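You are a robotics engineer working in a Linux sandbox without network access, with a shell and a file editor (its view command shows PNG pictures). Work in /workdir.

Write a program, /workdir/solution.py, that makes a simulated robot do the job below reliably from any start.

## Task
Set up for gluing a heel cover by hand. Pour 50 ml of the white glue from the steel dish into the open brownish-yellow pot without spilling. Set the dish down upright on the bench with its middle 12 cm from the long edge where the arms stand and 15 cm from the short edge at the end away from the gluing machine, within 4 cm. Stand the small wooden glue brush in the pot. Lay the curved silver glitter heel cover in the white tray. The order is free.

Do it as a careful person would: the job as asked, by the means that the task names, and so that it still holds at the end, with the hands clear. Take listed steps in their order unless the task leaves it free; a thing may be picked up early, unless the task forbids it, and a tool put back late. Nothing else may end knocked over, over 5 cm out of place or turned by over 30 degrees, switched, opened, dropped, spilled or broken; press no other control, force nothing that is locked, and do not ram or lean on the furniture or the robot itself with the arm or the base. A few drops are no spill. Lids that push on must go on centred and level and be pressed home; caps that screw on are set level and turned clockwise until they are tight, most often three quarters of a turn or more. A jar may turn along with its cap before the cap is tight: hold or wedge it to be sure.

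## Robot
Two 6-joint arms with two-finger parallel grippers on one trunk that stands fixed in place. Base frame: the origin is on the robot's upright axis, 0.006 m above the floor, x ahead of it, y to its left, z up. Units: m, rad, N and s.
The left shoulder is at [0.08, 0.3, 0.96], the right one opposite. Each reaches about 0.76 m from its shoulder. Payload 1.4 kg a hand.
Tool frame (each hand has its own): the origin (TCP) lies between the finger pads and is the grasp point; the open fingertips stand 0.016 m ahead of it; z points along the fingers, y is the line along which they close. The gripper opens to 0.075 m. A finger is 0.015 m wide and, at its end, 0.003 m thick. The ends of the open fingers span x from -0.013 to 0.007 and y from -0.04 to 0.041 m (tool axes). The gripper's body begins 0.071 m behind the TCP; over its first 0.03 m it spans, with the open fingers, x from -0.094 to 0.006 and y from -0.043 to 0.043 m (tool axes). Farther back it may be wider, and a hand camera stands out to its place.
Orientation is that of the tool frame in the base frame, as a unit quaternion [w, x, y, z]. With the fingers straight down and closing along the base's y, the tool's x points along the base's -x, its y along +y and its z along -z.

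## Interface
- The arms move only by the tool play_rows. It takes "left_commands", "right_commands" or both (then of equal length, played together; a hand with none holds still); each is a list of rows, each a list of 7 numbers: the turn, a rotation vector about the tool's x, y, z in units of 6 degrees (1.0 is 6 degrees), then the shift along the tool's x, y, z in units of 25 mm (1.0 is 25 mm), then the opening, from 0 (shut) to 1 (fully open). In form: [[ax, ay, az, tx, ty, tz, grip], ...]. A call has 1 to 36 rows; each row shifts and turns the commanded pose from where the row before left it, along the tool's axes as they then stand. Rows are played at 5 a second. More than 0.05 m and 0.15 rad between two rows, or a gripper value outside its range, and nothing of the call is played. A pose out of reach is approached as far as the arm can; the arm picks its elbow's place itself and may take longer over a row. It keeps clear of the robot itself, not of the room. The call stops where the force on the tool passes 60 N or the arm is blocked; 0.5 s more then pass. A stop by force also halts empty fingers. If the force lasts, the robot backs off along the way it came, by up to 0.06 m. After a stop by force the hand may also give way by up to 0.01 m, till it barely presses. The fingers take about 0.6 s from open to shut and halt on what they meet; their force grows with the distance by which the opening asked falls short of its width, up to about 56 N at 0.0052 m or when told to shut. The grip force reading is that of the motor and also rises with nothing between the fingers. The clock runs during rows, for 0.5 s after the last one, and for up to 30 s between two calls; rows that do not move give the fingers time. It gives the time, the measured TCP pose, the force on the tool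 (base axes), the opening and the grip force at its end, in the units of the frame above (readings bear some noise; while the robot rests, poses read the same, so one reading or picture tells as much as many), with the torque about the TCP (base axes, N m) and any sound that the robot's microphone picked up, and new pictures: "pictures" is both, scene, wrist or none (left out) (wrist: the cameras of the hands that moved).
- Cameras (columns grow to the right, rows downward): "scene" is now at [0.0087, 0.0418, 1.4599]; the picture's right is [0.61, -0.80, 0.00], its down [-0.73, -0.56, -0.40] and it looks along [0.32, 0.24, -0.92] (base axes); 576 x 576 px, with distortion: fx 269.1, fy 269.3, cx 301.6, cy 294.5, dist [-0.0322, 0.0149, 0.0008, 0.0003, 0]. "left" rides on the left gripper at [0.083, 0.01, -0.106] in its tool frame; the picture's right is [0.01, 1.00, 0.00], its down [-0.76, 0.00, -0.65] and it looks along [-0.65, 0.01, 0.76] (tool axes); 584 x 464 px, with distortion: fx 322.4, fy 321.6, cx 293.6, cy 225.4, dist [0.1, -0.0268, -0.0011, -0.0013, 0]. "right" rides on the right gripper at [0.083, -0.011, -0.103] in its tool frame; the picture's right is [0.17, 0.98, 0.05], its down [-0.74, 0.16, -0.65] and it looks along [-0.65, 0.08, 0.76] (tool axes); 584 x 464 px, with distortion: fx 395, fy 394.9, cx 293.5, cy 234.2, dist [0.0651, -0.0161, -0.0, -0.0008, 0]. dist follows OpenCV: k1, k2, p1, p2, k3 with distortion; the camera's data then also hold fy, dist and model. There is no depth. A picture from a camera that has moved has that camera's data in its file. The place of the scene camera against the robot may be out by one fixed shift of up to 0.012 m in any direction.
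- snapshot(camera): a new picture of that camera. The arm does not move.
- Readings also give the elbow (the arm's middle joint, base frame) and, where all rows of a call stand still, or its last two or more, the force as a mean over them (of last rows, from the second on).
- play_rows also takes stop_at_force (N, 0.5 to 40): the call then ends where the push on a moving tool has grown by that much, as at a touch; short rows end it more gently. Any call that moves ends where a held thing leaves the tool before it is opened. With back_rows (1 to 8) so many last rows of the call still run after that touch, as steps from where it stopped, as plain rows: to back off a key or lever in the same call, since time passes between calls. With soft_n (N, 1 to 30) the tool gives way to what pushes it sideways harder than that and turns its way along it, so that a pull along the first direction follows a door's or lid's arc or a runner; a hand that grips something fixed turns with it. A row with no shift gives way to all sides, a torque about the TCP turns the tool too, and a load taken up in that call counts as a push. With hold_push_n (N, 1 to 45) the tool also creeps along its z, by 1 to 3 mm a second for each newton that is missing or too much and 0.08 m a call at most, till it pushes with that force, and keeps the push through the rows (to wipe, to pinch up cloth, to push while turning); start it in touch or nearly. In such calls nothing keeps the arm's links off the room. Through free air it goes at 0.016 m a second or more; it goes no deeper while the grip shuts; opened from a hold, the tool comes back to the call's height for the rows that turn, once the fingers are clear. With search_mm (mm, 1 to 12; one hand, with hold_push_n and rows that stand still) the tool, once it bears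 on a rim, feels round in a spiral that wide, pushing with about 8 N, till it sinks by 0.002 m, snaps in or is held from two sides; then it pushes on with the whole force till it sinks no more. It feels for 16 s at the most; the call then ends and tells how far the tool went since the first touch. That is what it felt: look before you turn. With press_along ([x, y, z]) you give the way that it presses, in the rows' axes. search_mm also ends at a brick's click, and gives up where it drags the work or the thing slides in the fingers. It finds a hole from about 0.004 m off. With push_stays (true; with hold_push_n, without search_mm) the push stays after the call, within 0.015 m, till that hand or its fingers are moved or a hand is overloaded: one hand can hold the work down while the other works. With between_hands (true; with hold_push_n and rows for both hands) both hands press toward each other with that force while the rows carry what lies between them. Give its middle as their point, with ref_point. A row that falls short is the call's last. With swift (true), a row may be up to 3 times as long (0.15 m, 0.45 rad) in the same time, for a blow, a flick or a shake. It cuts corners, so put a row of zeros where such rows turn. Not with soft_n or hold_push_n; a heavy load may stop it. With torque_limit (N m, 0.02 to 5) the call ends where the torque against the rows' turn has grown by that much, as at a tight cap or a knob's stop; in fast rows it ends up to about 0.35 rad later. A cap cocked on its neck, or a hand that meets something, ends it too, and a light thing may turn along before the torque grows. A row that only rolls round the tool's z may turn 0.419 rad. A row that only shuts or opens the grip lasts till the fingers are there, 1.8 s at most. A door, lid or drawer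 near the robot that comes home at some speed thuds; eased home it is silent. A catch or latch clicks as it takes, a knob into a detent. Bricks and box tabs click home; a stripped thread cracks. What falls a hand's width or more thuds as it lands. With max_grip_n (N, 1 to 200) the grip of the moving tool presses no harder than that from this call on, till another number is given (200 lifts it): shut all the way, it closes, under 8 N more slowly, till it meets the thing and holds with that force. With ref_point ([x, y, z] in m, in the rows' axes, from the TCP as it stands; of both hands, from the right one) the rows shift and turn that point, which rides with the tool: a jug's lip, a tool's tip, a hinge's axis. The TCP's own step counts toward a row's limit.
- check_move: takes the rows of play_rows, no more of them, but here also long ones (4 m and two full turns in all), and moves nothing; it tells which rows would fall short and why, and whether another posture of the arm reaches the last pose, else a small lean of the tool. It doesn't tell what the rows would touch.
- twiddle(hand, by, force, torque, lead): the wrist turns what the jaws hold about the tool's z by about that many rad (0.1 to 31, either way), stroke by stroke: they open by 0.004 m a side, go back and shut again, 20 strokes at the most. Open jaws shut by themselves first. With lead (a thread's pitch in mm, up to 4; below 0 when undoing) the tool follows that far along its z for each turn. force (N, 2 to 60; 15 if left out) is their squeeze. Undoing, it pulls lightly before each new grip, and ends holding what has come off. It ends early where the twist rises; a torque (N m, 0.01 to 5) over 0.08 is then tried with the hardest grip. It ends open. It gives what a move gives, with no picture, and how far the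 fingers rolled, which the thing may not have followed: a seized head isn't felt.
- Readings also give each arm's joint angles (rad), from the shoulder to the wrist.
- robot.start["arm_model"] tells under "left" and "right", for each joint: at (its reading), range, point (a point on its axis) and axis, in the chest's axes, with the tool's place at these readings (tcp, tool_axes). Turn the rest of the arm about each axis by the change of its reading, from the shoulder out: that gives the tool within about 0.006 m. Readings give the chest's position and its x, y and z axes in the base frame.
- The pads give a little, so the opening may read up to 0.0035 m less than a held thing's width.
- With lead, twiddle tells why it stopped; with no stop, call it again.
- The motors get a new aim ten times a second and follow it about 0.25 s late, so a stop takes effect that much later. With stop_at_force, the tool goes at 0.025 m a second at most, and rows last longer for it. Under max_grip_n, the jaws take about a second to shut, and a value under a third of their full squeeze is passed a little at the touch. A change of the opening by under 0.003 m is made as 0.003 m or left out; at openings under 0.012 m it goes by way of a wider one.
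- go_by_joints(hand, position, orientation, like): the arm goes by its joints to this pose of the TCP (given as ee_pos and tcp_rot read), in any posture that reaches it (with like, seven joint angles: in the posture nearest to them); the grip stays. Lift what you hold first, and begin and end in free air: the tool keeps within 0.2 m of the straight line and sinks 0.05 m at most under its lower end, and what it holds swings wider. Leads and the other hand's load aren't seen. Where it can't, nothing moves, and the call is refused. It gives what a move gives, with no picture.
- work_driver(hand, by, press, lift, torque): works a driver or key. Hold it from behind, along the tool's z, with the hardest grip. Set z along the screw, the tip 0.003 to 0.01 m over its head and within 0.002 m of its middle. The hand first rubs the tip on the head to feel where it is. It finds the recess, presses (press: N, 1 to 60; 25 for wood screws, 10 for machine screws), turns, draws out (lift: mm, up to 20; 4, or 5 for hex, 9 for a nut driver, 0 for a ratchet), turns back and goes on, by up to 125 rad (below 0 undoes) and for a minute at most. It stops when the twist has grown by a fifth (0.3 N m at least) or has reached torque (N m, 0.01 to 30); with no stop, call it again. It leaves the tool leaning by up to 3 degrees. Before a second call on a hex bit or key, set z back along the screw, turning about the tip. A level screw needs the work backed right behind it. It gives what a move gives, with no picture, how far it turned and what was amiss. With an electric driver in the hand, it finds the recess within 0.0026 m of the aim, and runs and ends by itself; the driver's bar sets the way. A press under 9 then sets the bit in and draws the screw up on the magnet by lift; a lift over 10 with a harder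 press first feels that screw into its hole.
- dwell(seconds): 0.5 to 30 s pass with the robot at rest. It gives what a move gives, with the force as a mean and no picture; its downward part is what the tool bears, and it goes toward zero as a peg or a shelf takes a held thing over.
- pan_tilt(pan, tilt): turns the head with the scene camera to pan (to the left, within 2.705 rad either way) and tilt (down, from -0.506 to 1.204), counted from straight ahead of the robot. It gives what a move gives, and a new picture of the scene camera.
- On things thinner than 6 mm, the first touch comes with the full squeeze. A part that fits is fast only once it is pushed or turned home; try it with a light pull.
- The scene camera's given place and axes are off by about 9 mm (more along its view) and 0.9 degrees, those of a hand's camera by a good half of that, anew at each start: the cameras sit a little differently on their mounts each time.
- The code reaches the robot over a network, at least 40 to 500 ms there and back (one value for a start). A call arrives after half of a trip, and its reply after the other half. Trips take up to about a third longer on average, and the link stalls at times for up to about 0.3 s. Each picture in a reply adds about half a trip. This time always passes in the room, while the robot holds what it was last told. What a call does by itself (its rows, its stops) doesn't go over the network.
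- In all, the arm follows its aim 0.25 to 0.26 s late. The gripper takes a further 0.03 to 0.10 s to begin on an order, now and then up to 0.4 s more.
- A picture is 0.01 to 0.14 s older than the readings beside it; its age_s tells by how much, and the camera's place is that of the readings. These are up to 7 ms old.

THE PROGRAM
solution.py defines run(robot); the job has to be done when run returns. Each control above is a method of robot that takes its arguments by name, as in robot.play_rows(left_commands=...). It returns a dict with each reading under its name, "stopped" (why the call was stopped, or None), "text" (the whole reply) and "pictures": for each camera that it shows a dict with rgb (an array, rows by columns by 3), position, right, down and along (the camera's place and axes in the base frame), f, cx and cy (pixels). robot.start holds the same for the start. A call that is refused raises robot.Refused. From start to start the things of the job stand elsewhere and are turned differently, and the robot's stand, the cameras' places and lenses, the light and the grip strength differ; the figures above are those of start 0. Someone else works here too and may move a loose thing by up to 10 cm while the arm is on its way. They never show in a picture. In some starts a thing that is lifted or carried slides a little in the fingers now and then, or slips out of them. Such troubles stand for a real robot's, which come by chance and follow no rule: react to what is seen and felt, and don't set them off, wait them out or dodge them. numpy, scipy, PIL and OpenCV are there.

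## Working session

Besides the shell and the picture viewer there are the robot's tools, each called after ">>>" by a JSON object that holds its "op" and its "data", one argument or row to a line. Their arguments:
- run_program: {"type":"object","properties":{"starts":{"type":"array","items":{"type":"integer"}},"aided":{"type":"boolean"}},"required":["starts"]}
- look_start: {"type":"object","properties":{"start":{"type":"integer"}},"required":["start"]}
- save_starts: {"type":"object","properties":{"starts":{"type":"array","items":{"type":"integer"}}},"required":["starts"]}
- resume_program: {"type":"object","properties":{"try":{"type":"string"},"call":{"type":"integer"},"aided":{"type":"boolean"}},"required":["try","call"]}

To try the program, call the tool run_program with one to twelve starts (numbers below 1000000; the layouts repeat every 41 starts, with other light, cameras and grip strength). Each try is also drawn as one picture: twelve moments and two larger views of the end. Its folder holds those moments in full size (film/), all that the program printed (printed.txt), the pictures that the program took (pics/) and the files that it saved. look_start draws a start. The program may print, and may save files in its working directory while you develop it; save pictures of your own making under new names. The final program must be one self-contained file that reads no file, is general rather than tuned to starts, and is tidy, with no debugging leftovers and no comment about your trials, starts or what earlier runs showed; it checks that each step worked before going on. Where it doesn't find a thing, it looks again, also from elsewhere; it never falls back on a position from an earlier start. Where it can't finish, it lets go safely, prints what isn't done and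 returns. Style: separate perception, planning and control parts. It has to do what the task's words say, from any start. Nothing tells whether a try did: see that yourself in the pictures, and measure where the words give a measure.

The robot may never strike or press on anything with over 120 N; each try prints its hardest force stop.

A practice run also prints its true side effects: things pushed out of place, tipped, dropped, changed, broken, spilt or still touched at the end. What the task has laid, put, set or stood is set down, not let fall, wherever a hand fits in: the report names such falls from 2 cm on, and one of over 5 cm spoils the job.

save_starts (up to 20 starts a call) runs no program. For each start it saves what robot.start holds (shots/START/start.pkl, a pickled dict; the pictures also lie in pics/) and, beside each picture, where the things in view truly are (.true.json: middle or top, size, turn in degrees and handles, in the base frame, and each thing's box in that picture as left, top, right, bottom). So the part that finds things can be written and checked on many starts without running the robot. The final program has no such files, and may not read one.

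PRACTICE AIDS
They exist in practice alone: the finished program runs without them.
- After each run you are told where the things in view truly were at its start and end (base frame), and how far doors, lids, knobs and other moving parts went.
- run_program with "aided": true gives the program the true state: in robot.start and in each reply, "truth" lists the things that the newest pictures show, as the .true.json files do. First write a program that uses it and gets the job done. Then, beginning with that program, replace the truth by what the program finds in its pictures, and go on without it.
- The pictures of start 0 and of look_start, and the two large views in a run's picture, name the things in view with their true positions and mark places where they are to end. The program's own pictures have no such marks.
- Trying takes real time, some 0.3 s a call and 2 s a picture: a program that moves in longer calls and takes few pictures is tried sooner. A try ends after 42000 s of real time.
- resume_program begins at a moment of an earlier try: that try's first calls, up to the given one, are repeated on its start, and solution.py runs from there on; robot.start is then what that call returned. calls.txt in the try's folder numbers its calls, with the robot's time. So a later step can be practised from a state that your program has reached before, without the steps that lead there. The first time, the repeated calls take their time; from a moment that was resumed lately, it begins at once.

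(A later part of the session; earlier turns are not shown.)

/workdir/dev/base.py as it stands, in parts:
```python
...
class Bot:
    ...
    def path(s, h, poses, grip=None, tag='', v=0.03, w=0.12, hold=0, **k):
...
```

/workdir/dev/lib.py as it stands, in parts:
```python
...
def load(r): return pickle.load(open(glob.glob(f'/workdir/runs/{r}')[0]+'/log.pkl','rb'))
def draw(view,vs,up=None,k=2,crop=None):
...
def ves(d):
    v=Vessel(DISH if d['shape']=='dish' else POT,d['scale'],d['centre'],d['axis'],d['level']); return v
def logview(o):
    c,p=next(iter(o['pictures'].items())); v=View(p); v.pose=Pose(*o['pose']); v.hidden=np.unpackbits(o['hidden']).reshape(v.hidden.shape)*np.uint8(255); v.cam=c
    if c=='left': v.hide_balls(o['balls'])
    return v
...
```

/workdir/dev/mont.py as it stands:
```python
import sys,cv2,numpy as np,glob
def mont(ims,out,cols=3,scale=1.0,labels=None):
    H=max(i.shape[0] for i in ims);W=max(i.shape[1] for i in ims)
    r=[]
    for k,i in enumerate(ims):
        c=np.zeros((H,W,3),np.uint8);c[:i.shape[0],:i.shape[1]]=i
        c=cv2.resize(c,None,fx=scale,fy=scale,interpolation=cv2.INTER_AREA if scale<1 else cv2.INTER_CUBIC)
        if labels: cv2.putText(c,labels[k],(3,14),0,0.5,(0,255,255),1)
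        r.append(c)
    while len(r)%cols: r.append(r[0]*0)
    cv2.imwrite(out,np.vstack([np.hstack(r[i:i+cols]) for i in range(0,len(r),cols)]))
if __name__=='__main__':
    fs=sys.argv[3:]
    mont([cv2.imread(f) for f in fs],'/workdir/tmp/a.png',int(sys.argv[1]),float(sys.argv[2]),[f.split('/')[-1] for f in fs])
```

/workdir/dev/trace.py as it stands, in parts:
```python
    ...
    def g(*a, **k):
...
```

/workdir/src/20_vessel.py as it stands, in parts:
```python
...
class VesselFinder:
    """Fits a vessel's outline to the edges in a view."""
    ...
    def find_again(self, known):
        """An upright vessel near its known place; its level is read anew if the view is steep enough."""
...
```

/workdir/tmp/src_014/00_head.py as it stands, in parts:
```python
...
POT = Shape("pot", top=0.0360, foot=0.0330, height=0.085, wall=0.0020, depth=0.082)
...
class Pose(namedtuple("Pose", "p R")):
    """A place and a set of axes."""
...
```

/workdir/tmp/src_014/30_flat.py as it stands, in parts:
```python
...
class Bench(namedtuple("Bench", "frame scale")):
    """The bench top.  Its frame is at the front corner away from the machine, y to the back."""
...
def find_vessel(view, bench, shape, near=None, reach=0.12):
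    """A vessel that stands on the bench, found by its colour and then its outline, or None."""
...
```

```bash
cd /workdir && cat src/60_plans.py; cat dev/build.sh dev/shim.py dev/trace.py dev/dump.py; ls; ls runs | tail -20
```

```text
# ---- grasps and placings ----------------------------------------------------
def reaches(model, *poses):
    return all(model.slack(pose) > 0.07 for pose in poses)


def tightness(gap, ample):
    """A cost that grows as a clearance shrinks below an ample one."""
    return max(0.0, 1 - gap / ample) ** 2


def lifted(model, room, pose, height):
    """The pose raised, and drawn toward the shoulder or off the trunk as far as need be, or None."""
    inward = -heading(model.outward(pose.p))
    for aside in (0, inward * 0.15, inward * 0.3, heading(0) * 0.3, heading(0) * 0.6):
        option = pose.shifted((UP + aside) * height)
        if reaches(model, option) and min(room.clearance(model.balls(pose.toward(option, share), 0.01))
                                          for share in (0.5, 1)) > 0.006:
            return option
    return None


def cheapest(options):
    """The option whose first entry, its cost, is least; None if there is no possible one."""
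    return min((option for option in options if option and option[0] < math.inf),
               key=lambda option: option[0], default=None)


# The cover is pinched up into a fold, with both fingertips pressing on it.
FOLD_OPENING = 0.060
FOLD_PRESS = 0.026      # how far the command goes beyond the touch
FOLD_LIFT = 0.11
FOLD_POINT = np.array([0.002, 0.0, TIP_AHEAD])
FOLD_LOAD = np.array([(0.0, side * 0.03, 0.055, 0.025) for side in (-1, 1)])

CoverPlan = namedtuple("CoverPlan", "cost grasp flip pitch")


def fold_pose(cover, flip, pitch, lean=0.0):
    axes = cover.R @ turn_z(flip + math.pi / 2) @ turn_x(lean) @ turn_y(-pitch) @ FINGERS_DOWN
    return Pose(cover.to_world([0, -0.003, 0]) - axes @ FOLD_POINT, axes)


def plan_laying(model, room, tray, flip, pitch):
    """The cost and tool pose for laying the held cover along the tray, or None."""
    options = []
    changes = itertools.product((0, -0.15, 0.15), np.arange(-3, 4) * 0.17, np.arange(-2, 3) * 0.12, (0, -0.01, 0.01))
    for cost, (skew, more, lean, aside) in sorted((np.abs(c) @ [2, 1.2, 3, 30], c) for c in changes):
        if options and cost > cheapest(options)[0]:
            break
        for end in (0, math.pi):
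            cover = tray @ Pose(UP * (0.004 - TRAY_SIZE[2]) * room.bench.scale, turn_z(end + skew))
            tool = fold_pose(cover.shifted(cover.R[:, 1] * (0.010 + aside)), flip, pitch + more, lean)
            if reaches(model, tool.raised(0.05), tool.raised(-0.015)):
                gap = room.clearance(model.balls(tool, FOLD_OPENING))
                if gap > 0.003 and lifted(model, room, tool, FOLD_LIFT):
                    options.append((cost + 3 * tightness(gap, 0.015), tool))
    return cheapest(options)


def plan_cover(model, room, cover, tray):
    """How an arm best takes the cover to the tray, or None."""
    options = []
    for pitch, flip in itertools.product((0, 0.17, -0.17, 0.34, -0.34, 0.51, -0.51), (0, math.pi)):
        grasp = fold_pose(cover, flip, pitch)
        gap = room.clearance(model.balls(grasp, FOLD_OPENING))
        cost = 1.5 * abs(pitch) + 3 * tightness(gap, 0.015) + tightness(model.slack(grasp), 0.3)
        if gap < 0.002 or options and cost > cheapest(options).cost:
            continue
        if reaches(model, grasp.raised(-FOLD_PRESS - 0.015), grasp, grasp.raised(0.045)) \
                and lifted(model, room, grasp, FOLD_LIFT):
            laying = plan_laying(model, room, tray, flip, pitch)
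            if laying:
                options.append(CoverPlan(cost + laying[0], grasp, flip, pitch))
    return cheapest(options)


# The brush is taken near its handle's end, if it can be with the fingers slanted toward its head.
BRUSH_OPENING = 0.026
BRUSH_LIFT = 0.07
BRUSH_OVER_RIM = 0.025
REGRASP_COST = 1.0

BrushPlan = namedtuple("BrushPlan", "cost grasp stopover")      # with a stopover it is laid down and taken anew


def brush_load(in_hand, scale):
    return as_balls(in_hand.to_world(np.outer([-0.4, 0, 0.22, 0.42], [BRUSH_LENGTH * scale, 0, 0])), 0.011)


def brush_hold(scale, flip, slant, from_end):
    """The tool's pose in the frame of the brush."""
    axes = turn_y(-slant) @ turn_z(flip) @ FINGERS_DOWN
    tips = [from_end - BRUSH_LENGTH * scale / 2, 0, -BRUSH_RADIUS]
    return Pose(tips - axes @ [0.001 - 0.006 * axes[2, 0], 0, TIP_AHEAD], axes)


def plan_standing(model, room, pot, in_hand):
    """The cost and tool pose for standing the held brush in the pot, or None."""
    options = []
    floor = pot.centre - UP * POT.depth * pot.scale
    slants = [(0.0, 0.0)] + list(itertools.product((0.15, 0.28), np.arange(8) * math.pi / 4))
    for drop, (slant, side), spin in itertools.product((0.002, 0.009), slants, np.arange(18) * math.pi / 9):
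        cost = 40 * drop + abs(slant - 0.15)
        if options and cost > cheapest(options)[0]:
            continue
        axes = turn(heading(side) * slant) @ turn_z(spin) @ turn_y(math.pi / 2)
        middle = floor + UP * (drop - axes[2, 0] * BRUSH_LENGTH * pot.scale / 2) - axes[:, 0] * FLAT * 0.02
        tool = Pose(middle, axes) @ in_hand.inverse()
        above = over_rim(tool, pot)
        if reaches(model, tool, above):
            gap = min(room.clearance(model.balls(pose, BRUSH_OPENING)) for pose in (tool, above))
            if gap > 0.002:
                options.append((cost + 3 * tightness(gap, 0.014) + tightness(model.slack(tool), 0.3), tool))
    return cheapest(options)


def over_rim(release, pot):
    return release.raised(pot.height + BRUSH_OVER_RIM)


def plan_glance(model, room, above, load):
    """A pose beside one over the pot, so that the fingers don't hide the pot."""
    ahead = unit(above.R[:, 2] * FLAT)
    poses = [above.shifted(turn_z(way) @ ahead * by) for way, by in ((2.0, 0.08), (-2.0, 0.08), (math.pi, 0.1))]
    return next((pose for pose in poses if reaches(model, pose) and free_gap(model, room, pose, 0.01, load) > 0.012),
                above)


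def cost_at_brush(model, room, tool):
    """What it costs to have the fingers round the lying brush; infinite if they can't be."""
    if not (reaches(model, tool.raised(0.04), tool.raised(-0.015)) and lifted(model, room, tool, BRUSH_LIFT)):
        return math.inf
    gap = min(room.clearance(model.balls(tool.raised(z), BRUSH_OPENING)) for z in (0, 0.04))
    return 3 * tightness(gap, 0.012) if gap > 0.002 else math.inf


def plan_stopover(model, room, brush, holds):
    """How to lay the brush where one of the holds, given with their costs, can be had, or None."""
    bench, grasps, best = room.bench, [], None
    for from_end, flip, slant, lean in itertools.product((0.05, 0.02), (0, math.pi), np.arange(-4, 5) * 0.2,
                                                         np.arange(-3, 4) * 0.13):
        grasp = brush @ Pose(np.zeros(3), turn_x(lean)) @ brush_hold(bench.scale, flip, slant, from_end)
        grasps.append((cost_at_brush(model, room, grasp) + 2 * abs(lean) + 0.3 * abs(slant), grasp))
    grasps = [option for option in sorted(grasps, key=lambda option: option[0]) if option[0] < math.inf]
    for x, y, way in itertools.product(np.arange(-0.6, -0.25, 0.05), (0.07, 0.11, 0.15), np.arange(-4, 5) * 0.4):
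        spot = bench.frame.to_world([x, y, BRUSH_RADIUS])
        laid = Pose(spot, turn_z(model.outward(spot) + way))
        if room.clearance(brush_load(laid.raised(0.026), bench.scale)) < 0.018:
            continue
        onward = min(cost + cost_at_brush(model, room, laid @ hold) for cost, hold in holds)
        for cost, grasp in grasps[:8]:
            cost += onward + apart(spot, brush.p) + REGRASP_COST
            if cost < (best.cost if best else math.inf):
                stopover = laid @ brush.inverse() @ grasp
                best = cheapest([best, BrushPlan(cost + cost_at_brush(model, room, stopover), grasp, stopover)])
    return best


def plan_brush(model, room, brush, pot):
    """How to take the brush to the pot, or None.  The room is without the brush."""
    holds, options = [], []
    for from_end, slant in itertools.product((0.024, 0.016), np.arange(-1, 5) * 0.2):
        hold = brush_hold(pot.scale, 0.0, slant, from_end)
        standing = plan_standing(model, room, pot, hold.inverse())
        if standing:
            holds.append((standing[0] + 0.5 * abs(slant - 0.6) + 100 * (0.024 - from_end), hold))
    for (cost, hold), lean in itertools.product(holds, np.arange(-2, 3) * 0.14):
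        grasp = brush @ Pose(np.zeros(3), turn_x(lean)) @ hold
        options.append(BrushPlan(cost + 2 * abs(lean) + cost_at_brush(model, room, grasp), grasp, None))
    direct = cheapest(options)
    if holds and (direct is None or direct.cost > cheapest(holds)[0] + REGRASP_COST):
        options.append(plan_stopover(model, room, brush, sorted(holds, key=lambda option: option[0])[:4]))
    return cheapest(options)


# The dish is held by its wall, above the glue, and tipped over the far side of its rim.
WALL_OPENING = 0.028
LEAST_HOLD = 0.009      # of the fingertips under the rim
DISH_LIFT = 0.11
WALL_POINT = np.array([0.0, 0.0, 0.008])
GLUE_HEAD = 0.0028      # how high glue stands over the lip without running
LIP_BEYOND = 0.010      # the lip's place past the pot's middle, as glue runs back under it
POUR_GAP = 0.010        # between the dish's foot and the pot's rim

Pour = namedtuple("Pour", "cost lip bearing")    # the lip's way from the dish's middle, in tool axes


def tilt_keeping(dish, ml):
    """The tilt at which so much glue stays in the dish."""
    most = radians(72)
    if dish.capacity(most, GLUE_HEAD) > ml:
        return most
    return brentq(lambda tilt: dish.capacity(tilt, GLUE_HEAD) - ml, 0.0, most, xtol=1e-3)


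def wall_grasp(dish, side, pitch, flip):
    slope = math.atan(dish.flare)
    axes = turn_z(side) @ turn_y(slope) @ turn_z(flip + math.pi / 2) @ turn_y(-pitch) @ FINGERS_DOWN
    overlap = 0.008 * math.cos(pitch) + 0.007 * abs(math.sin(pitch))
    depth = np.clip(dish.level * dish.scale - 0.002, 0.011, 0.025) - overlap
    return Pose(dish.wall(side, depth / dish.scale) - axes @ WALL_POINT, axes)


def hold_depth(in_hand):
    """How far the fingertips reach under the held dish's rim."""
    return max((in_hand.p - [x, 0, TIP_AHEAD]) @ in_hand.axis for x in ArmModel.FINGER[0, 1:3])


def backed_off(grasp, by):
    """A pose on the way along which the fingers come onto the dish's wall."""
    return grasp.shifted(unit(UP - grasp.R[:, 1] * grasp.R[2, 1] - grasp.R[:, 2] * 0.7) * by)


def pour_pose(in_hand, pour, pot, tilt):
    """The tool pose that holds the dish at a tilt with its lip over the pot."""
    across = unit(np.cross(in_hand.axis, pour.lip))
    out = np.cross(across, in_hand.axis)
    lip = Pose(in_hand.centre + out * in_hand.radius, np.c_[out, across, in_hand.axis])
    under = max(in_hand.height * (math.cos(tilt) - in_hand.flare * math.sin(tilt)), 0.008)
    gap = np.interp(tilt, [0, 0.4], [2.5 * POUR_GAP, POUR_GAP])
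    place = pot.centre + heading(pour.bearing) * LIP_BEYOND + UP * (under + gap)
    return Pose(place, turn_z(pour.bearing) @ turn_y(tilt)) @ lip.inverse()


def plan_pour(model, room, in_hand, pot, tilt, eye):
    """Over which side of the dish and in which direction to pour, in sight of an eye, or None."""
    options = []
    opposite = unit(in_hand.centre - WALL_POINT)
    ring = np.arange(8) * math.pi / 4
    for aside, toward in itertools.product(np.arange(-4, 5) * 0.3, np.arange(24) * math.pi / 12):
        pour = Pour(0.0, turn(in_hand.axis * aside) @ opposite, toward)
        poses = [pour_pose(in_hand, pour, pot, angle) for angle in np.linspace(tilt + 0.12, 0, 4)]
        slack = min(map(model.slack, poses + [poses[-1].raised(0.03)]))
        if slack < 0.09:
            continue
        bodies = [model.balls(pose, 0.0) for pose in poses]
        gap = min(map(room.clearance, bodies))
        if gap > 0.008:
            seen = 0.0
            for pose, body in zip(poses[:3], bodies):
                dish = in_hand.carried(pose)
                both = np.vstack([body, as_balls(dish.wall(ring, 0.02, 0.02), 0.024)])
                seen += share_in_sight(eye, pot.wall(ring, 0.0), both) + 0.4 * share_in_sight(eye, dish.hull(), body)
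            options.append(pour._replace(cost=0.25 * abs(aside) + 4.2 - seen + 2 * tightness(gap, 0.035)
                                         + 2 * tightness(slack, 0.4)))
    return cheapest(options)


def level_carry(model, room, in_hand, start, end):
    """Tool poses that take the dish, level and high over the bench, to above a pose."""
    first, last = (model.kinematics.angles(model.as_read(pose)) for pose in (start, end))
    if first is None or last is None:
        raise Trouble("a pose is out of reach")
    ends = np.array([pose.to_world(in_hand.centre) for pose in (start, end)])
    ends[:, 2] = np.maximum(ends[:, 2], room.bench.z + in_hand.height + DISH_LIFT)
    poses = []
    for angles, centre in zip(np.linspace(first, last, 16), np.linspace(*ends, 16)):
        axes = model.as_true(model.kinematics.tool(angles)).R
        axes = turn_onto(axes @ in_hand.axis, UP) @ axes
        pose = Pose(centre - axes @ in_hand.centre, axes)
        nearer = (pose.shifted(-heading(model.outward(pose.p)) * by) for by in np.arange(0, 0.12, 0.005))
        poses.append(next((option for option in nearer if reaches(model, option)), None))
        if poses[-1] is None or room.clearance(model.balls(poses[-1], 0.0)) < 0:
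            raise Trouble("no clear way for the dish")
    return poses


def plan_set_down(model, room, in_hand, tool, spot):
    """The cost and tool pose for standing the held dish at a spot or close by, or None."""
    options = []
    level = turn_onto(tool.R @ in_hand.axis, UP) @ tool.R
    shifts = [np.zeros(3)] + [heading(a * math.pi / 4) * by for a in range(8) for by in (0.01, 0.02)]
    for shift in shifts:
        centre = spot + shift + UP * in_hand.height
        rim = in_hand.but(centre=centre, axis=UP).wall(np.arange(12)[:, None] * math.pi / 6, [0, 0.028])
        free = room.clearance(as_balls(rim.reshape(-1, 3), 0.0))
        cost = 60 * np.linalg.norm(shift) + 3 * tightness(free, 0.011)
        if free < 0.002 or options and cost > cheapest(options)[0]:
            continue
        for spin in np.arange(-6, 7) * 0.25:
            axes = turn_z(spin) @ level
            pose = Pose(centre - axes @ in_hand.centre, axes)
            if reaches(model, pose.raised(-0.012), pose, backed_off(pose, 0.04)) and lifted(model, room, pose, DISH_LIFT):
                gap = room.clearance(model.balls(pose, WALL_OPENING))
                if gap > 0.004:
                    options.append((cost + 0.1 * abs(spin) + 2 * tightness(gap, 0.02)
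                                    + tightness(model.slack(pose), 0.3), pose))
    return cheapest(options)


def plan_dish(model, room, dish, plan_use):
    """The cost and pose of a grasp that lets the dish be used and set down, or None.

    The room is without the dish.  `plan_use` plans the use of the dish as it sits in the hand.
    """
    grasps = []
    for side, pitch, flip in itertools.product(np.arange(24) * math.pi / 12, np.arange(7) * 0.17, (0, math.pi)):
        grasp = wall_grasp(dish, side, pitch, flip)
        if reaches(model, grasp, backed_off(grasp, 0.08)) and lifted(model, room, grasp, DISH_LIFT):
            gap = min(room.clearance(model.balls(backed_off(grasp, by), WALL_OPENING)) for by in (0, 0.04, 0.08))
            if gap > 0.005:
                grasps.append((0.8 * pitch + 2 * tightness(gap, 0.025) + tightness(model.slack(grasp), 0.3), grasp))
    options = []
    for cost, grasp in sorted(grasps, key=lambda option: option[0]):
        if len(options) >= 12 or options and cost > cheapest(options)[0]:
            break
        in_hand = dish.carried(grasp.inverse())
        down = plan_set_down(model, room, in_hand, grasp, room.bench.goal)
        use = down and plan_use(in_hand)
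        if use:
            options.append((cost + down[0] + use[0], grasp))
    return cheapest(options)


def plan_watch(model, room, pot):
    """A pose from which a hand's camera shows the pot and the air above it."""
    return plan_look(model, room, pot.centre, 0.085, 0.36, slope=radians(36), veer=-0.6)


#!/bin/bash
cd /workdir; cat src/[0-9]*.py > solution.py
for f in "$@"; do cat dev/$f >> solution.py; done
python -m py_compile solution.py && wc -l solution.py

# ---- dev shim ----
import pickle, time, traceback
np.set_printoptions(precision=4, suppress=True, linewidth=170)
class Proxy:
    def __init__(s, robot):
        s._r = robot; s.start = robot.start; s.Refused = robot.Refused; s.log = [('start', dict(robot.start))]; s.T = {}; s.tag = ''
        s.last = dict(robot.start); s.note(robot.start); s.t0 = time.time(); s.extra = {}
    def note(s, o):
        for x in o.get('truth') or []: s.T[x['name']] = x
    def __getattr__(s, name):
        f = getattr(s._r, name)
        def g(**k):
            t = time.time(); o = f(**k); d = dict(o); s.note(o)
            if 'left_ee_pos' in o: s.last = {a: b for a, b in o.items() if a not in ('pictures', 'truth', 'text')}
            d.update(last=s.last, args=k, control=name, wall=(t - s.t0, time.time() - t),
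                     stack='/'.join(f.name for f in traceback.extract_stack()[-7:-1]))
            for a, b in s.extra.items(): d[a] = b()
            s.log.append((s.tag, d)); return o
        return g
    def save(s): pickle.dump(s.log, open('log.pkl', 'wb')); print('wall', round(time.time() - s.t0), 'clock', s.last['clock'], 'calls', len(s.log))

# ---- dev trace ----
def mm(v): return (np.asarray(v) * 1000).round(1)
TRUE = {'dish': 'steel glue dish', 'pot': 'yellow glue pot', 'heel cover': 'long glitter heel cover', 'brush': 'glue brush', 'tray': 'white work tray'}
G = {}
OUT = __import__('io').StringIO()
def say(*a):
    for f in [OUT] + [None] * (a[0] in ('RECOVER', 'poured', 'dumped', 'scale')): print(f"[{len(G['r'].log)-1:3d} {G['r'].last['clock']:6.1f}]", *a, file=f)
def hook(cls, name, after=None, before=None):
    f = getattr(cls, name) if isinstance(cls, type) else globals()[name]
    def g(*a, **k):
        if before: before(*a, **k)
        t = time.process_time()
        try: o = f(*a, **k)
        except Trouble as e:
            if not getattr(e, 'said', 0): e.said = 1; say('!!', name, type(e).__name__, e)
            raise
        G['dt'] = time.process_time() - t
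        if after:
            try: after(o, *a, **k)
            except Exception as e: print('hook', name, repr(e))
        return o
    if isinstance(cls, type): setattr(cls, name, g)
    else: globals()[name] = g
def vs(v): return f"sup {getattr(v,'support',0):.2f}" + (f" lev {v.level*1000:.1f} ml {v.content():.1f} shore {getattr(v,'shore',0):.2f}" if v.level else '')
def a_note(o, w, view, thing, place):
    p = w.places[thing]; t = G['r'].T.get(TRUE[thing.name]); c = p.p - UP * (p.height / 2 if isinstance(p, Vessel) else .015 if thing is TRAY else 0)
    say('note', thing.name, c.round(3), 'd', round(np.linalg.norm(view.pose.p - p.p), 2), vs(p) if isinstance(p, Vessel) else f"yaw {np.degrees(bearing(p.R[:,0])):.0f} {G.get('flat')}", 'err', t and mm(c - t['centre']), G.pop('droop', ''))
def a_flat(o, *a, **k): G['flat'] = o and f'size {o.size:.3f} score {o.score:.2f}'
def st(tag):
    def f(o, h, *a, **k): say(tag, o, h.side, 'lag', mm(h.pose.p - h.goal.p), 'z', mm(h.pose.p[2] - G['w'].bench.z), 'Fz', h.reading('ft_force')[2], 'M', round(h.pose.R[:, 0] @ h.reading('moment'), 2), 'g', mm(h.opening), h.reading('finger_force'))
    return f
def plain(x): return dict(x.__dict__, shape=x.shape.name) if isinstance(x, Vessel) else tuple(x) if x is not None else None
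def a_view(v, *a, **k):
    w = G['w']; s = G.get('step')
    G['r'].log[-1][1].update(pose=tuple(v.pose), hidden=np.packbits(v.hidden > 0), bench=w.bench and (tuple(w.bench.frame), w.bench.scale), places={t.name: plain(p) for t, p in w.places.items()},
        tools={h.side: tuple(h.pose) for h in (w.hand, w.other)}, balls=w.hand.balls, in_hand=plain(getattr(s, 'in_hand', None)), T=dict(G['r'].T))
def b_do(s): G['step'] = s; G['r'].tag = type(s).__name__; say('=====', s.words)
hook(Workplace, '__init__', before=lambda w, r: G.update(w=w)); hook(Workplace, 'note', a_note); hook(None, 'find_flat', a_flat)
hook(Workplace, 'calibrate', lambda o, w: say('scale', round(w.bench.scale, 4), 'true', G['r'].T and round(G['r'].T['bench back strip']['size'][0] / 1.32, 4), 'head', mm(w.head_shift), 'cam', mm(w.hand.camera_shifts).tolist(), 'goal', w.bench.goal))
hook(Workplace, 'sight', lambda o, w, arm, t: o or say('not seen', t.name))
hook(Workplace, 'watch_pot', lambda o, w: say('watch offset', mm(w.other.model.offset), 'cam', mm(w.other.camera_shifts).tolist()))
hook(Workplace, 'home_in'); hook(Workplace, 'check_pot'); hook(Arm, 'play'); hook(Arm, 'follow')
hook(ArmModel, 'learn_upright', lambda o, m, *a: G.update(droop=np.degrees(m.droop[:2]).round(1)))
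hook(VesselFinder, 'support', lambda o, *a: o < .8 and say('pot support', round(o, 2)))
hook(StandBrush, 'bring_over_pot', lambda o, s: say('over pot', mm(s.in_hand.p)))
hook(Workplace, 'land_at', lambda o, w, a, *x: say('landed', mm(a.model.offset), mm(a.camera_shifts).tolist()))
hook(PourGlue, 'take_stock', lambda o, s: s.poured and say('poured', 'stock', round(s.poured, 1)))
hook(Arm, 'look', a_view); hook(Workplace, 'head_view', a_view)
for n in ('touch_down', 'press_evenly', 'set_grip'): hook(Arm, n, st(n))
hook(DishStep, 'measure_hold', lambda o, s, *a: say('hold', mm(hold_depth(s.in_hand)), 'axis', np.degrees(s.arm.pose.R @ s.in_hand.axis)[:2].round(1), 'g', mm(s.arm.opening), 'trim', mm(s.arm.trim), 'lag', mm(s.arm.pose.p - s.arm.goal.p)))
for n in ('plan_cover', 'plan_brush', 'plan_dish'): hook(None, n, lambda o, *a, n=n: say(n, o and (round(float(o[0]), 2), round(np.degrees(angle_between(o[1].R[:, 2], -UP))), bool(getattr(o, 'stopover', 0))), f"{G['dt']:.1f}s"))
def subclasses(c): return [x for s in c.__subclasses__() for x in [s] + subclasses(s)]
for c in subclasses(Step):
    if 'do' in c.__dict__: hook(c, 'do', before=b_do)
def a_rec(s):
    e = __import__('sys').exc_info()[1]; say('RECOVER', repr(e))
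    if not isinstance(e, Trouble): traceback.print_exc(file=__import__('sys').stdout)
hook(Step, 'recover', before=a_rec)
hook(None, 'cover_share', lambda o, *a: say('cover share', round(o, 2)))
hook(PourGlue, 'aim', lambda o, s, **k: say('aim off', mm(s.pot.p - s.work.places[POT].p), 'tilt', np.degrees([s.tilt, angle_between(s.arm.pose.R @ s.in_hand.axis, UP), angle_between(o.axis, UP) if o else 0]).round(1), 'lag', mm(s.arm.pose.p - s.arm.goal.p), o and vs(o)))
hook(None, 'changed_share', lambda o, *a: say('changed', round(o, 3)))
hook(PourGlue, 'meter', lambda o, s, *a: say('poured', round(s.poured, 1)))
job = run
def extra(w): pass
def run(robot):
    r = G['r'] = Proxy(robot)
    try: job(r); r.tag = 'extra'; extra(G['w'])
    except Exception: traceback.print_exc(file=__import__('sys').stdout)
    finally: r.save(); open('trace.txt', 'w').write(OUT.getvalue())

# ---- dev: more pictures, then empty the pot so that the report tells how much was in it ----
def dump_pot(w):
    arm = w.hand; m = arm.model
    w.inspect(arm, POT); pot = w.places[POT].but(level=0.03); room = w.room(arm, POT, BRUSH)
    b = G['r'].T.get('glue brush'); away = np.array(b['centre']) - G['r'].T['yellow glue pot']['centre']
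    opts = []
    for side, pitch, flip in itertools.product(np.arange(12) * math.pi / 6, (0.5, 0.7), (0, math.pi)):
        g = wall_grasp(pot, side, pitch, flip).raised(-0.008)
        if reaches(m, g, backed_off(g, 0.08), g.raised(0.12)) and min(room.clearance(m.balls(backed_off(g, by), WALL_OPENING)) for by in (0, 0.04)) > 0.005:
            ih = pot.carried(g.inverse()); a0 = m.kinematics.angles(m.as_read(g.raised(0.12))); best = None
            for dp, dr in itertools.product(np.arange(0, 1.3, 0.2), np.arange(-3.2, 3.3, 0.2)):
                a = a0 + [0, 0, 0, -dp, 0, dr]
                if (a > m.kinematics.low + .1).all() and (a < m.kinematics.high - .1).all():
                    t = m.kinematics.tool(a); best = cheapest([best, (max((t.R @ ih.axis)[2], -0.8) + .05 * dp, t)])
            if best: opts.append((best[0] + .3 * heading(side) @ unit(away * FLAT), g, best[1]))
    c, g, t = cheapest(opts); say('dump', c)
    arm.grip = WALL_OPENING; arm.travel(w.room(arm, BRUSH), backed_off(g, 0.08)); arm.settle(); arm.follow(g, speed=.05); arm.settle(); arm.set_grip(0.0, 0.01)
    arm.follow(g.raised(0.12)); arm.travel(room, m.as_true(t)); w.link.call('dwell', seconds=5); say('dumped', mm(arm.opening)); arm.look()
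def extra(w): dump_pot(w)
__pycache__
dev
pics
runs
shots
solution.py
src
start0
tmp
007_start26
008_start2
008_start5
009_start0
009_start22
009_start6
010_start22
011_start22
012_start22
013_start0
013_start6
014_start12
014_start25
014_start3
014_start7
015_start3
016_start10
016_start19
016_start25
016_start44
```

```bash
cd /workdir && head -70 runs/016_start44/trace.txt | cut -c1-200; echo; grep -n "watch offset\|scale" runs/01[3-6]*/trace.txt | cut -c1-260
```

```text
[  3    6.4] note dish [ 0.697 -0.19   0.778] d 0.96 sup 0.95 lev 22.7 ml 82.6 shore 0.50 err [-15.3  -1.1  -0.3] 
[  3    6.4] note pot [ 0.594 -0.089  0.8  ] d 0.84 sup 0.97 err [-19.3  -1.5  -0. ] 
[  3    6.4] note heel cover [ 0.464 -0.048  0.758] d 0.83 yaw -107 size 1.017 score 0.83 err [-8.2 -6.9  0.1] 
[  3    6.4] note brush [ 0.512 -0.192  0.762] d 0.87 yaw 106 size 1.007 score 0.62 err [-13.5  -3.4   0.1] 
[  3    6.4] note tray [0.295 0.051 0.772] d 0.74 yaw -47 size 1.013 score 0.79 err [-13.7  -6.9   0.3] 
[  5   15.1] note dish [ 0.7   -0.167  0.8  ] d 0.4 sup 1.00 lev 22.9 ml 81.3 shore 0.67 err [-12.3  21.6  22.1] [-3.9 -3. ]
[  7   23.9] note dish [ 0.706 -0.185  0.79 ] d 0.23 sup 0.93 lev 22.8 ml 81.9 shore 0.75 err [-6.4  3.7 12.3] [-4.  -5.9]
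[  7   23.9] scale 1.0166 true 1.0205 head [ 9.6  4.8 10.7] cam [[-0.3, -0.3, -1.3]] goal [ 0.787  -0.2958  0.7678]
[  7   23.9] ===== laying the heel cover in the tray
[  7   23.9] plan_cover (0.08, 0, False) 0.0s
[  7   23.9] plan_cover (0.51, 19, False) 0.0s
[  9   30.0] note tray [0.295 0.074 0.783] d 0.34 yaw -44 size 0.995 score 0.84 err [-14.   16.   11.3] 
[  9   30.0] cover share 0.0
[ 11   32.5] note heel cover [ 0.473 -0.03   0.769] d 0.28 yaw -104 size 1.000 score 0.83 err [ 0.8 11.1 10.8] 
[ 11   32.5] plan_cover (0.21, 0, False) 0.0s
[ 15   37.5] note heel cover [ 0.476 -0.032  0.769] d 0.18 yaw -104 size 0.980 score 0.83 err [ 3.7  9.5 10.8] 
[ 24   49.3] touch_down True right lag [-1.   0.7  4.3] z 10.7 Fz 2.5 M -0.08 g 60.1 0.0
[ 29   54.3] note heel cover [ 0.478 -0.032  0.769] d 0.18 yaw -104 size 1.014 score 0.83 err [ 6.1  9.4 10.8] 
[ 35   62.6] touch_down True right lag [0.8 1.  4.3] z 17.1 Fz 1.4 M -0.01 g 60.1 0.0
[ 35   62.6] landed [0.  0.  6.2] [[-0.3, -0.3, -1.3], [-0.3, -0.1, -1.3]]
[ 39   67.6] press_evenly None right lag [ 1.8  2.6 28.4] z 15.1 Fz 9.1 M 0.0 g 60.1 0.0
[ 46   81.2] set_grip None right lag [ 4.1  4.6 28.8] z 15.5 Fz 8.8 M 0.07 g 2.7 13.0
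[ 52   90.2] note tray [0.304 0.078 0.783] d 0.19 yaw -44 size 1.017 score 0.84 err [-5.3 19.7 11.3] 
[ 55   92.9] note tray [0.306 0.076 0.783] d 0.19 yaw -44 size 1.018 score 0.85 err [-3.  18.2 11.3] 
[ 60  100.5] touch_down True right lag [-0.3  0.4  5.8] z 29.5 Fz 1.3 M 0.02 g 2.7 12.3
[ 65  105.7] set_grip None right lag [0.9 1.6 3.2] z 32.9 Fz -0.4 M 0.01 g 63.6 0.0
[ 68  109.5] note tray [0.296 0.077 0.783] d 0.33 yaw -44 size 1.015 score 0.84 err [-12.6  18.9  11.3] 
[ 68  109.5] cover share 0.34
[ 68  109.5] ===== pouring 50 ml of glue into the pot
[ 70  115.0] note dish [ 0.704 -0.184  0.794] d 0.21 sup 0.99 lev 22.8 ml 83.9 shore 0.83 err [-8.4  4.7 16. ] [-3.6 -6. ]
[ 72  122.7] note pot [ 0.609 -0.07   0.828] d 0.23 sup 0.81 err [-4.2 17.5 27.8] [-1.9 -1.9]
[ 74  126.9] note pot [ 0.645 -0.121  0.811] d 0.53 sup 0.77 err [ 31.8 -33.2  11. ] [5.7 4.8]
[ 74  126.9] !! watch_pot Moved the pot is not where it was
[ 74  126.9] RECOVER Moved('the pot is not where it was')
[ 74  126.9] ===== pouring 50 ml of glue into the pot
[ 77  137.3] note dish [ 0.706 -0.186  0.796] d 0.22 sup 0.99 lev 22.9 ml 82.8 shore 0.93 err [-6.2  3.  17.6] [-3.6 -6.3]
[ 79  144.9] note pot [ 0.609 -0.073  0.826] d 0.22 sup 0.76 err [-4.5 15.2 26.2] [-3.2 -1.7]
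[ 81  147.3] note pot [ 0.61  -0.07   0.828] d 0.23 sup 0.92 err [-2.5 18.  27.7] [-1.4 -2. ]
[ 83  151.7] note pot [ 0.638 -0.122  0.811] d 0.53 sup 0.69 err [ 24.8 -34.3  11. ] [6.5 4.2]
[ 83  151.7] !! watch_pot Moved the pot is not where it was
[ 83  151.7] RECOVER Moved('the pot is not where it was')
[ 83  151.7] ===== pouring 50 ml of glue into the pot
[ 86  162.3] note dish [ 0.706 -0.187  0.794] d 0.22 sup 0.98 lev 23.0 ml 82.6 shore 0.99 err [-6.   1.6 16.4] [-3.5 -6.6]
[ 88  169.8] note pot [ 0.61  -0.073  0.826] d 0.23 sup 0.78 err [-3.2 15.4 26.3] [-2.8 -1.4]
[ 90  172.3] note pot [ 0.611 -0.07   0.827] d 0.24 sup 0.88 err [-1.9 17.7 26.6] [-1.7 -1.6]
[ 92  176.8] note pot [ 0.634 -0.138  0.811] d 0.48 sup 0.86 err [ 21.1 -50.2  11. ] [7.5 3.5]
[ 92  176.8] !! watch_pot Moved the pot is not where it was
[ 92  176.8] RECOVER Moved('the pot is not where it was')
[ 92  176.8] ===== pouring 50 ml of glue into the pot
[ 95  188.6] note dish [ 0.707 -0.188  0.795] d 0.22 sup 0.99 lev 22.9 ml 83.1 shore 1.00 err [-5.1  1.3 17.3] [-3.6 -6.4]
[ 97  196.1] note pot [ 0.606 -0.075  0.826] d 0.24 sup 0.82 err [-7.1 13.2 25.8] [-3.2 -2.4]
[ 99  198.4] note pot [ 0.61  -0.07   0.827] d 0.25 sup 0.89 err [-3.  17.6 27.2] [-1.6 -1.8]
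[101  202.9] note pot [ 0.641 -0.156  0.811] d 0.5 sup 0.82 err [ 28.1 -67.9  11. ] [9.  3.6]
[101  202.9] !! watch_pot Moved the pot is not where it was
[101  202.9] RECOVER Moved('the pot is not where it was')
[101  202.9] ===== pouring 50 ml of glue into the pot
[104  214.8] note dish [ 0.703 -0.186  0.794] d 0.25 sup 0.99 lev 23.1 ml 81.9 shore 0.88 err [-8.7  3.4 16.5] [-3.6 -6.4]
[106  222.3] note pot [ 0.608 -0.076  0.826] d 0.24 sup 0.85 err [-4.9 11.8 25.9] [-2.  -1.6]
[108  224.7] note pot [ 0.612 -0.07   0.827] d 0.24 sup 0.92 err [-0.9 17.8 26.9] [-1.7 -1.4]
[110  229.2] note pot [ 0.635 -0.143  0.811] d 0.49 sup 0.79 err [ 21.8 -54.7  11. ] [7.9 3. ]
[110  229.2] !! watch_pot Moved the pot is not where it was
[110  229.2] RECOVER Moved('the pot is not where it was')
[110  229.2] ===== pouring 50 ml of glue into the pot
[113  241.3] note dish [ 0.707 -0.187  0.795] d 0.22 sup 1.00 lev 22.9 ml 83.0 shore 0.96 err [-5.4  1.5 16.7] [-3.5 -6.3]
[115  248.8] note pot [ 0.61  -0.074  0.826] d 0.24 sup 0.83 err [-3.4 13.8 26. ] [-2.1 -1. ]
[117  251.4] note pot [ 0.612 -0.071  0.827] d 0.24 sup 0.92 err [-1.2 16.9 27.1] [-1.2 -1.8]
[119  255.9] note pot [ 0.626 -0.115  0.835] d 0.45 sup 0.83 err [ 13.  -26.9  34.8] [8.4 4.1]
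[119  255.9] !! watch_pot Moved the pot is not where it was
[119  255.9] RECOVER Moved('the pot is not where it was')
[119  255.9] ===== setting the dish down by the bench's corner

runs/014_start12/trace.txt:8:[  7   19.2] scale 0.9903 true 0.9811 head [-13.6  16.1  -4.6] cam [[-2.5, -1.2, -0.7]] goal [ 0.6229 -0.3448  0.7414]
runs/014_start25/trace.txt:8:[  7   18.2] scale 1.0267 true 1.0205 head [  1. -17.  -2.] cam [[-0.8, -2.4, 6.1]] goal [ 0.7227 -0.2936  0.7658]
runs/014_start3/trace.txt:8:[  7   18.5] scale 1.019 true 1.0205 head [-9.2  7.6 18.6] cam [[-0.5, -9.4, -3.6]] goal [ 0.7898 -0.2862  0.7764]
runs/014_start7/trace.txt:8:[  7   21.8] scale 1.0348 true 1.0273 head [-2.4 13.9 -3.8] cam [] goal [ 0.704  -0.3947  0.7743]
runs/016_start10/trace.txt:8:[  7   20.0] scale 0.9856 true 0.9848 head [-33.8  10.3 -20.9] cam [] goal [ 0.668  -0.363   0.7337]
runs/016_start10/trace.txt:32:[ 67  117.8] watch offset [ 7.3 -9.7  0.5] cam []
runs/016_start19/trace.txt:8:[  7   21.8] scale 1.0208 true 0.9803 head [  7.3  26.3 -36.4] cam [[-0.9, -3.1, -10.2]] goal [ 0.6963 -0.4038  0.7125]
runs/016_start19/trace.txt:38:[ 94  143.8] watch offset [10.4 24.1 -5.9] cam []
runs/016_start25/trace.txt:8:[  7   18.0] scale 1.0265 true 1.0205 head [  1.2 -16.6  -1.8] cam [[-0.8, -2.4, 6.1]] goal [ 0.7229 -0.2931  0.766 ]
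runs/016_start25/trace.txt:36:[ 86  137.7] watch offset [  5.5 -14.4 -18.9] cam []
runs/016_start25/trace.txt:52:[131  204.1] watch offset [  3.8  -7.7 -20.1] cam []
runs/016_start44/trace.txt:8:[  7   23.9] scale 1.0166 true 1.0205 head [ 9.6  4.8 10.7] cam [[-0.3, -0.3, -1.3]] goal [ 0.787  -0.2958  0.7678]
```

```bash
cd /workdir && cat dev/lib.py dev/show.py dev/ed.py; cat dev/t_plan.py
```

```text
import glob,pickle,json,sys,time
import numpy as np
np.set_printoptions(precision=4, suppress=True, linewidth=170)
for f in sorted(glob.glob('/workdir/src/[0-9]*.py')): exec(compile(open(f).read(),f,'exec'))
from mont import mont
def toolpose(o,h):
    l=o.get('last',o); q=l[h+'_tcp_rot']
    return Pose(np.array(l[h+'_ee_pos']),Rotation.from_quat([*q[1:],q[0]]).as_matrix())
def truth(s): return {t['name']:t for t in json.load(open(f'/workdir/shots/{s%41}/pics/000_scene.true.json'))['things']}
def load(r): return pickle.load(open(glob.glob(f'/workdir/runs/{r}')[0]+'/log.pkl','rb'))
def draw(view,vs,up=None,k=2,crop=None):
    im=cv2.resize(view.rgb[...,::-1],None,fx=k,fy=k,interpolation=cv2.INTER_CUBIC); P=[]
    for v in vs:
        if v is None: continue
        e=v.edges(view.pose.p); px,n=v.trace(view,e,up); P.append(px)
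        for p,kk in zip(px[::2],e[::2,0]): cv2.circle(im,tuple(((p+.5)*k-.5).round().astype(int)),1,[(0,255,0),(255,0,0),(0,0,255)][int(kk)],-1)
    if crop and P:
        P=np.vstack(P); c=(P.min(0)+P.max(0))/2*k; w=int(np.ptp(P,axis=0).max()*k*1.2); im=cv2.resize(cv2.getRectSubPix(im,(w,w),tuple(map(float,c.round()))),(crop,crop),interpolation=cv2.INTER_AREA)
    elif crop: im=cv2.resize(im,(crop,crop),interpolation=cv2.INTER_AREA)
    return im
def true_bench(s):
    b=truth(s)['bench back strip']; u=-heading(radians(b['yaw']))
    return Bench(Pose(np.array(b['top'])+u*b['size'][0]*(.5+.05/1.32)-np.cross(UP,u)*(b['size'][1]/2+.017),np.c_[u,np.cross(UP,u),UP]),b['size'][0]/1.32)
def poly(im,view,P,col,k=2):
    cv2.polylines(im,[((view.project(P)+.5)*k-.5).round().astype(np.int32)],False,col,1)
def outl(im,view,pat,pose,s,col=(0,255,0),k=2): poly(im,view,pose.to_world(np.c_[np.array(pat.outline)*s,np.zeros(len(pat.outline))]),col,k)
def true_places(s,T=None):
    T=T or truth(s); b=true_bench(s); P={}
    for sh,nm in ((DISH,'steel glue dish'),(POT,'yellow glue pot')): P[sh]=Vessel(sh,b.scale,np.r_[T[nm]['centre'][:2],b.z+sh.height*b.scale],level=.022 if sh is DISH else None)
    for pat,nm in ((BRUSH,'glue brush'),(TRAY,'white work tray')): P[pat]=Pose(np.r_[T[nm]['centre'][:2],b.z+pat.height*b.scale],turn_z(radians(T[nm]['yaw'])))
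    c=T['long glitter heel cover']; oc=np.array(c['own_corners']); P[COVER]=Pose(np.r_[c['centre'][:2],b.z+.001],turn_z(bearing(oc[2]-oc[1])))
    return b,P
def ves(d):
    v=Vessel(DISH if d['shape']=='dish' else POT,d['scale'],d['centre'],d['axis'],d['level']); return v
def logview(o):
    c,p=next(iter(o['pictures'].items())); v=View(p); v.pose=Pose(*o['pose']); v.hidden=np.unpackbits(o['hidden']).reshape(v.hidden.shape)*np.uint8(255); v.cam=c
    if c=='left': v.hide_balls(o['balls'])
    return v
def mm(v): return (np.asarray(v)*1000).round(1)
import sys,pickle,re
from mont import mont
L=pickle.load(open(sys.argv[1]+'/log.pkl','rb'))
ims=[];lab=[]
for i,(t,o) in enumerate(L):
    for c,p in (o.get('pictures') or {}).items():
        s=f'{i}:{t}:{c}'
        if re.search(sys.argv[2],s): ims.append(p['rgb'][...,::-1]);lab.append(s)
print(lab)
mont(ims,sys.argv[5] if len(sys.argv)>5 else '/workdir/tmp/a.png',int(sys.argv[3]),float(sys.argv[4]),lab)

def sub(path, old, new, count=1):
    path='/workdir/'+path; s=open(path).read(); assert old in s,(path,old); open(path,'w').write(s.replace(old,new,count))
def between(path, a, b, new):
    path='/workdir/'+path; s=open(path).read(); i=s.index(a); j=s.index(b,i) if b else len(s); open(path,'w').write(s[:i]+new+s[j:])
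H,W,V,F,K,R,P,A,S,J=('src/'+n+'.py' for n in ('00_head','10_view','20_vessel','30_flat','40_kin','50_room','60_plans','70_arm','80_scene','90_job'))
from lib import *
from t_park import Fake
from multiprocessing import Pool
what=sys.argv[1]; seed=int(sys.argv[2]) if len(sys.argv)>2 else None
import os; exec(os.environ.get('SET',''))
deg=lambda a:int(round(np.degrees(a)))
def one(s):
    r=Fake(pickle.load(open(f'../shots/{s}/start.pkl','rb'))); link=Link(r); h=Arm(link,'right').model; l=Arm(link,'left').model
    b,P=true_places(s); t0=time.process_time(); k=None
    if seed:
        rng=np.random.default_rng(seed*100+s)
        k={'cover':[COVER,TRAY],'brush':[BRUSH,POT],'dish':[DISH,POT]}[what][rng.integers(2)]
        rad={DISH:.055,POT:.04,BRUSH:.05,TRAY:.08,COVER:.05}
        for _ in range(200):
            d=heading(rng.uniform(0,7))*rng.uniform(.05,.1); q=P[k].p+d; y=b.frame.to_local(q)[1]
            if .05<y<.21 and all(apart(q,P[n].p)>rad[k]+rad[n]+.005 for n in P if n!=k): P[k]=P[k].shifted(d); break
    rest={m:m.balls(plan_rest(m),.075) for m in (h,l)}
    lean=lambda p:deg(angle_between(p.R[:,2],-UP))
    if what=='cover':
        out=[]
        for m,o in ((l,h),(h,l)):
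            room=Room(b,P,rest[o]); p=plan_cover(m,room,P[COVER],P[TRAY])
            if p: c,t=plan_laying(m,room,P[TRAY],p.flip,p.pitch); lk=plan_look(m,room,P[TRAY].p,.09,.34)
            out.append(p and f'{p.cost:.2f} pitch {deg(p.pitch)} {deg(math.asin(-t.R[2,0]))} lean {deg(math.asin(t.R[2,1]))} look {lean(lk)}')
        if not any(out): out='NONE',P[TRAY].p,P[COVER].p
    else:
        w=plan_watch(l,Room(b,P,rest[h]),P[POT]); lb=l.balls(w,.075); eye=l.camera(w).p
        if what=='brush':
            P[DISH]=P[DISH].but(centre=b.goal+UP*P[DISH].height); br=P.pop(BRUSH)
            room=Room(b,P,rest[l]); p=plan_brush(h,room,br,P[POT]); out=p and f'{p.cost:.2f} {lean(p.grasp)} {"STOP" if p.stopover else ""}' or 'NONE'
            if p and p.stopover: br=p.stopover@p.grasp.inverse()@br; p=plan_brush(h,room,br,P[POT])
            if p:
                ih=p.grasp.inverse()@br; rel=plan_standing(h,room,P[POT],ih)[1]; ab=rel.raised(.085*b.scale+.025); up=lifted(h,room,p.grasp,BRUSH_LIFT)
                try:
                    ld=brush_load(ih,b.scale); gl=plan_glance(h,room,ab,ld); out+=f' hold {mm(-ih.to_local([0,0,.016])[0]-.0575*b.scale)} glance {gl.gap(ab)[0]:.2f}'
                    rt=plan_route(h,room,up,gl,.006,ld); out+=f' gap {min(free_gap(h,room,q,.006,ld) for q in rt):.3f}'; plan_route(h,room,gl,ab,.006,ld)
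                except Trouble as e: out+=f' TROUBLE {e}'
        else:
            d=P.pop(DISH); room=Room(b,P,lb); use=lambda ih:plan_pour(h,room,ih,P[POT],radians(58),eye); p=plan_dish(h,room,d,use); p=p and namedtuple('D','cost grasp pour')(*p,use(d.carried(p[1].inverse())))
            out=f"eye {np.linalg.norm(eye-P[POT].p):.2f} {90-deg(angle_between(eye-P[POT].p,UP))} {deg(bearing(eye-P[POT].p))} goal {apart(b.goal,h.kinematics.base):.2f} "
            if p:
                ih=d.carried(p.grasp.inverse()); c,dn=plan_set_down(h,room,ih,p.grasp,b.goal)
                out+=f"cost {p.cost:.2f} lean {lean(p.grasp)} side {deg(bearing(p.grasp.p-d.p))} pour {p.pour.cost:.2f} {deg(p.pour.bearing)} aside {deg(angle_between(p.pour.lip,ih.p-WALL_POINT))} off {apart(ih.carried(dn).p,b.goal):.2f}"
            else: out+='NONE'
    return f'{s} {k and k.name or ""} {out} {time.process_time()-t0:.1f}s'
with Pool(2) as p: print('\n'.join(p.map(one,range(40))))
```

```bash
cd /workdir/dev && cat > /tmp/a.py <<'E'
import sys; sys.path.insert(0,'/workdir/dev')
from lib import *
L=load('016_start44'); ims=[];lab=[]
for i in (72,74,92,101,119):
    o=L[i][1]; v=logview(o); v.hidden[:]=np.unpackbits(o['hidden']).reshape(v.hidden.shape)*255; k=ves(o['places']['pot']); b=Bench(Pose(*o['bench'][0]),o['bench'][1])
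    f=VesselFinder(v).find_again(k); g=find_vessel(v,b,POT,k.p)
    print(i,f and (f.p,f.support,np.degrees(f.axis[:2])),g and (g.p,g.support,np.degrees(g.axis[:2])))
    ims.append(draw(v,[f if f and f.support>.65 else g],k=4,crop=330)); lab.append(str(i))
print([ (t['name'],t.get('box')) for t in L[74][1]['truth']][:5]); print(L[74][1]['truth'][0])
mont(ims,'/workdir/tmp/a.png',5,1.0,lab)
E
python /tmp/a.py
```

```text
72 (array([ 0.6029, -0.0722,  0.866 ]), np.float64(0.8076923076923077), array([4.3137, 1.2366])) (array([ 0.603 , -0.0722,  0.8659]), np.float64(0.8269230769230769), array([4.326 , 1.2334]))
74 (array([ 0.6163, -0.0884,  0.8279]), np.float64(0.7692307692307693), array([ 5.2108, -5.3539])) (array([ 0.6171, -0.09  ,  0.8264]), np.float64(0.8076923076923077), array([ 5.5834, -6.1048]))
92 (array([ 0.6261, -0.1086,  0.8678]), np.float64(0.8589743589743589), array([-0.6265, -1.0639])) (array([ 0.6258, -0.1082,  0.8679]), np.float64(0.8589743589743589), array([-0.8421, -0.828 ]))
101 (array([ 0.6256, -0.1132,  0.8711]), np.float64(0.8205128205128205), array([ 0.2772, -1.5037])) (array([ 0.6255, -0.1131,  0.8711]), np.float64(0.8141025641025641), array([ 0.2096, -1.4781]))
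119 (array([ 0.6228, -0.1141,  0.8745]), np.float64(0.8269230769230769), array([ 1.1043, -0.3527])) (array([ 0.6227, -0.1139,  0.8746]), np.float64(0.8141025641025641), array([ 1.0165, -0.2511]))
[('steel glue dish', None), ('yellow glue pot', None), ('bench back strip', None), ('glue brush', None), ('long glitter heel cover', None)]
{'name': 'steel glue dish', 'centre': [0.712, -0.189, 0.778], 'size': [0.106, 0.103, 0.042], 'yaw': -103.0, 'tilt': 0, 'foot_top_z': [0.757, 0.799]}
```

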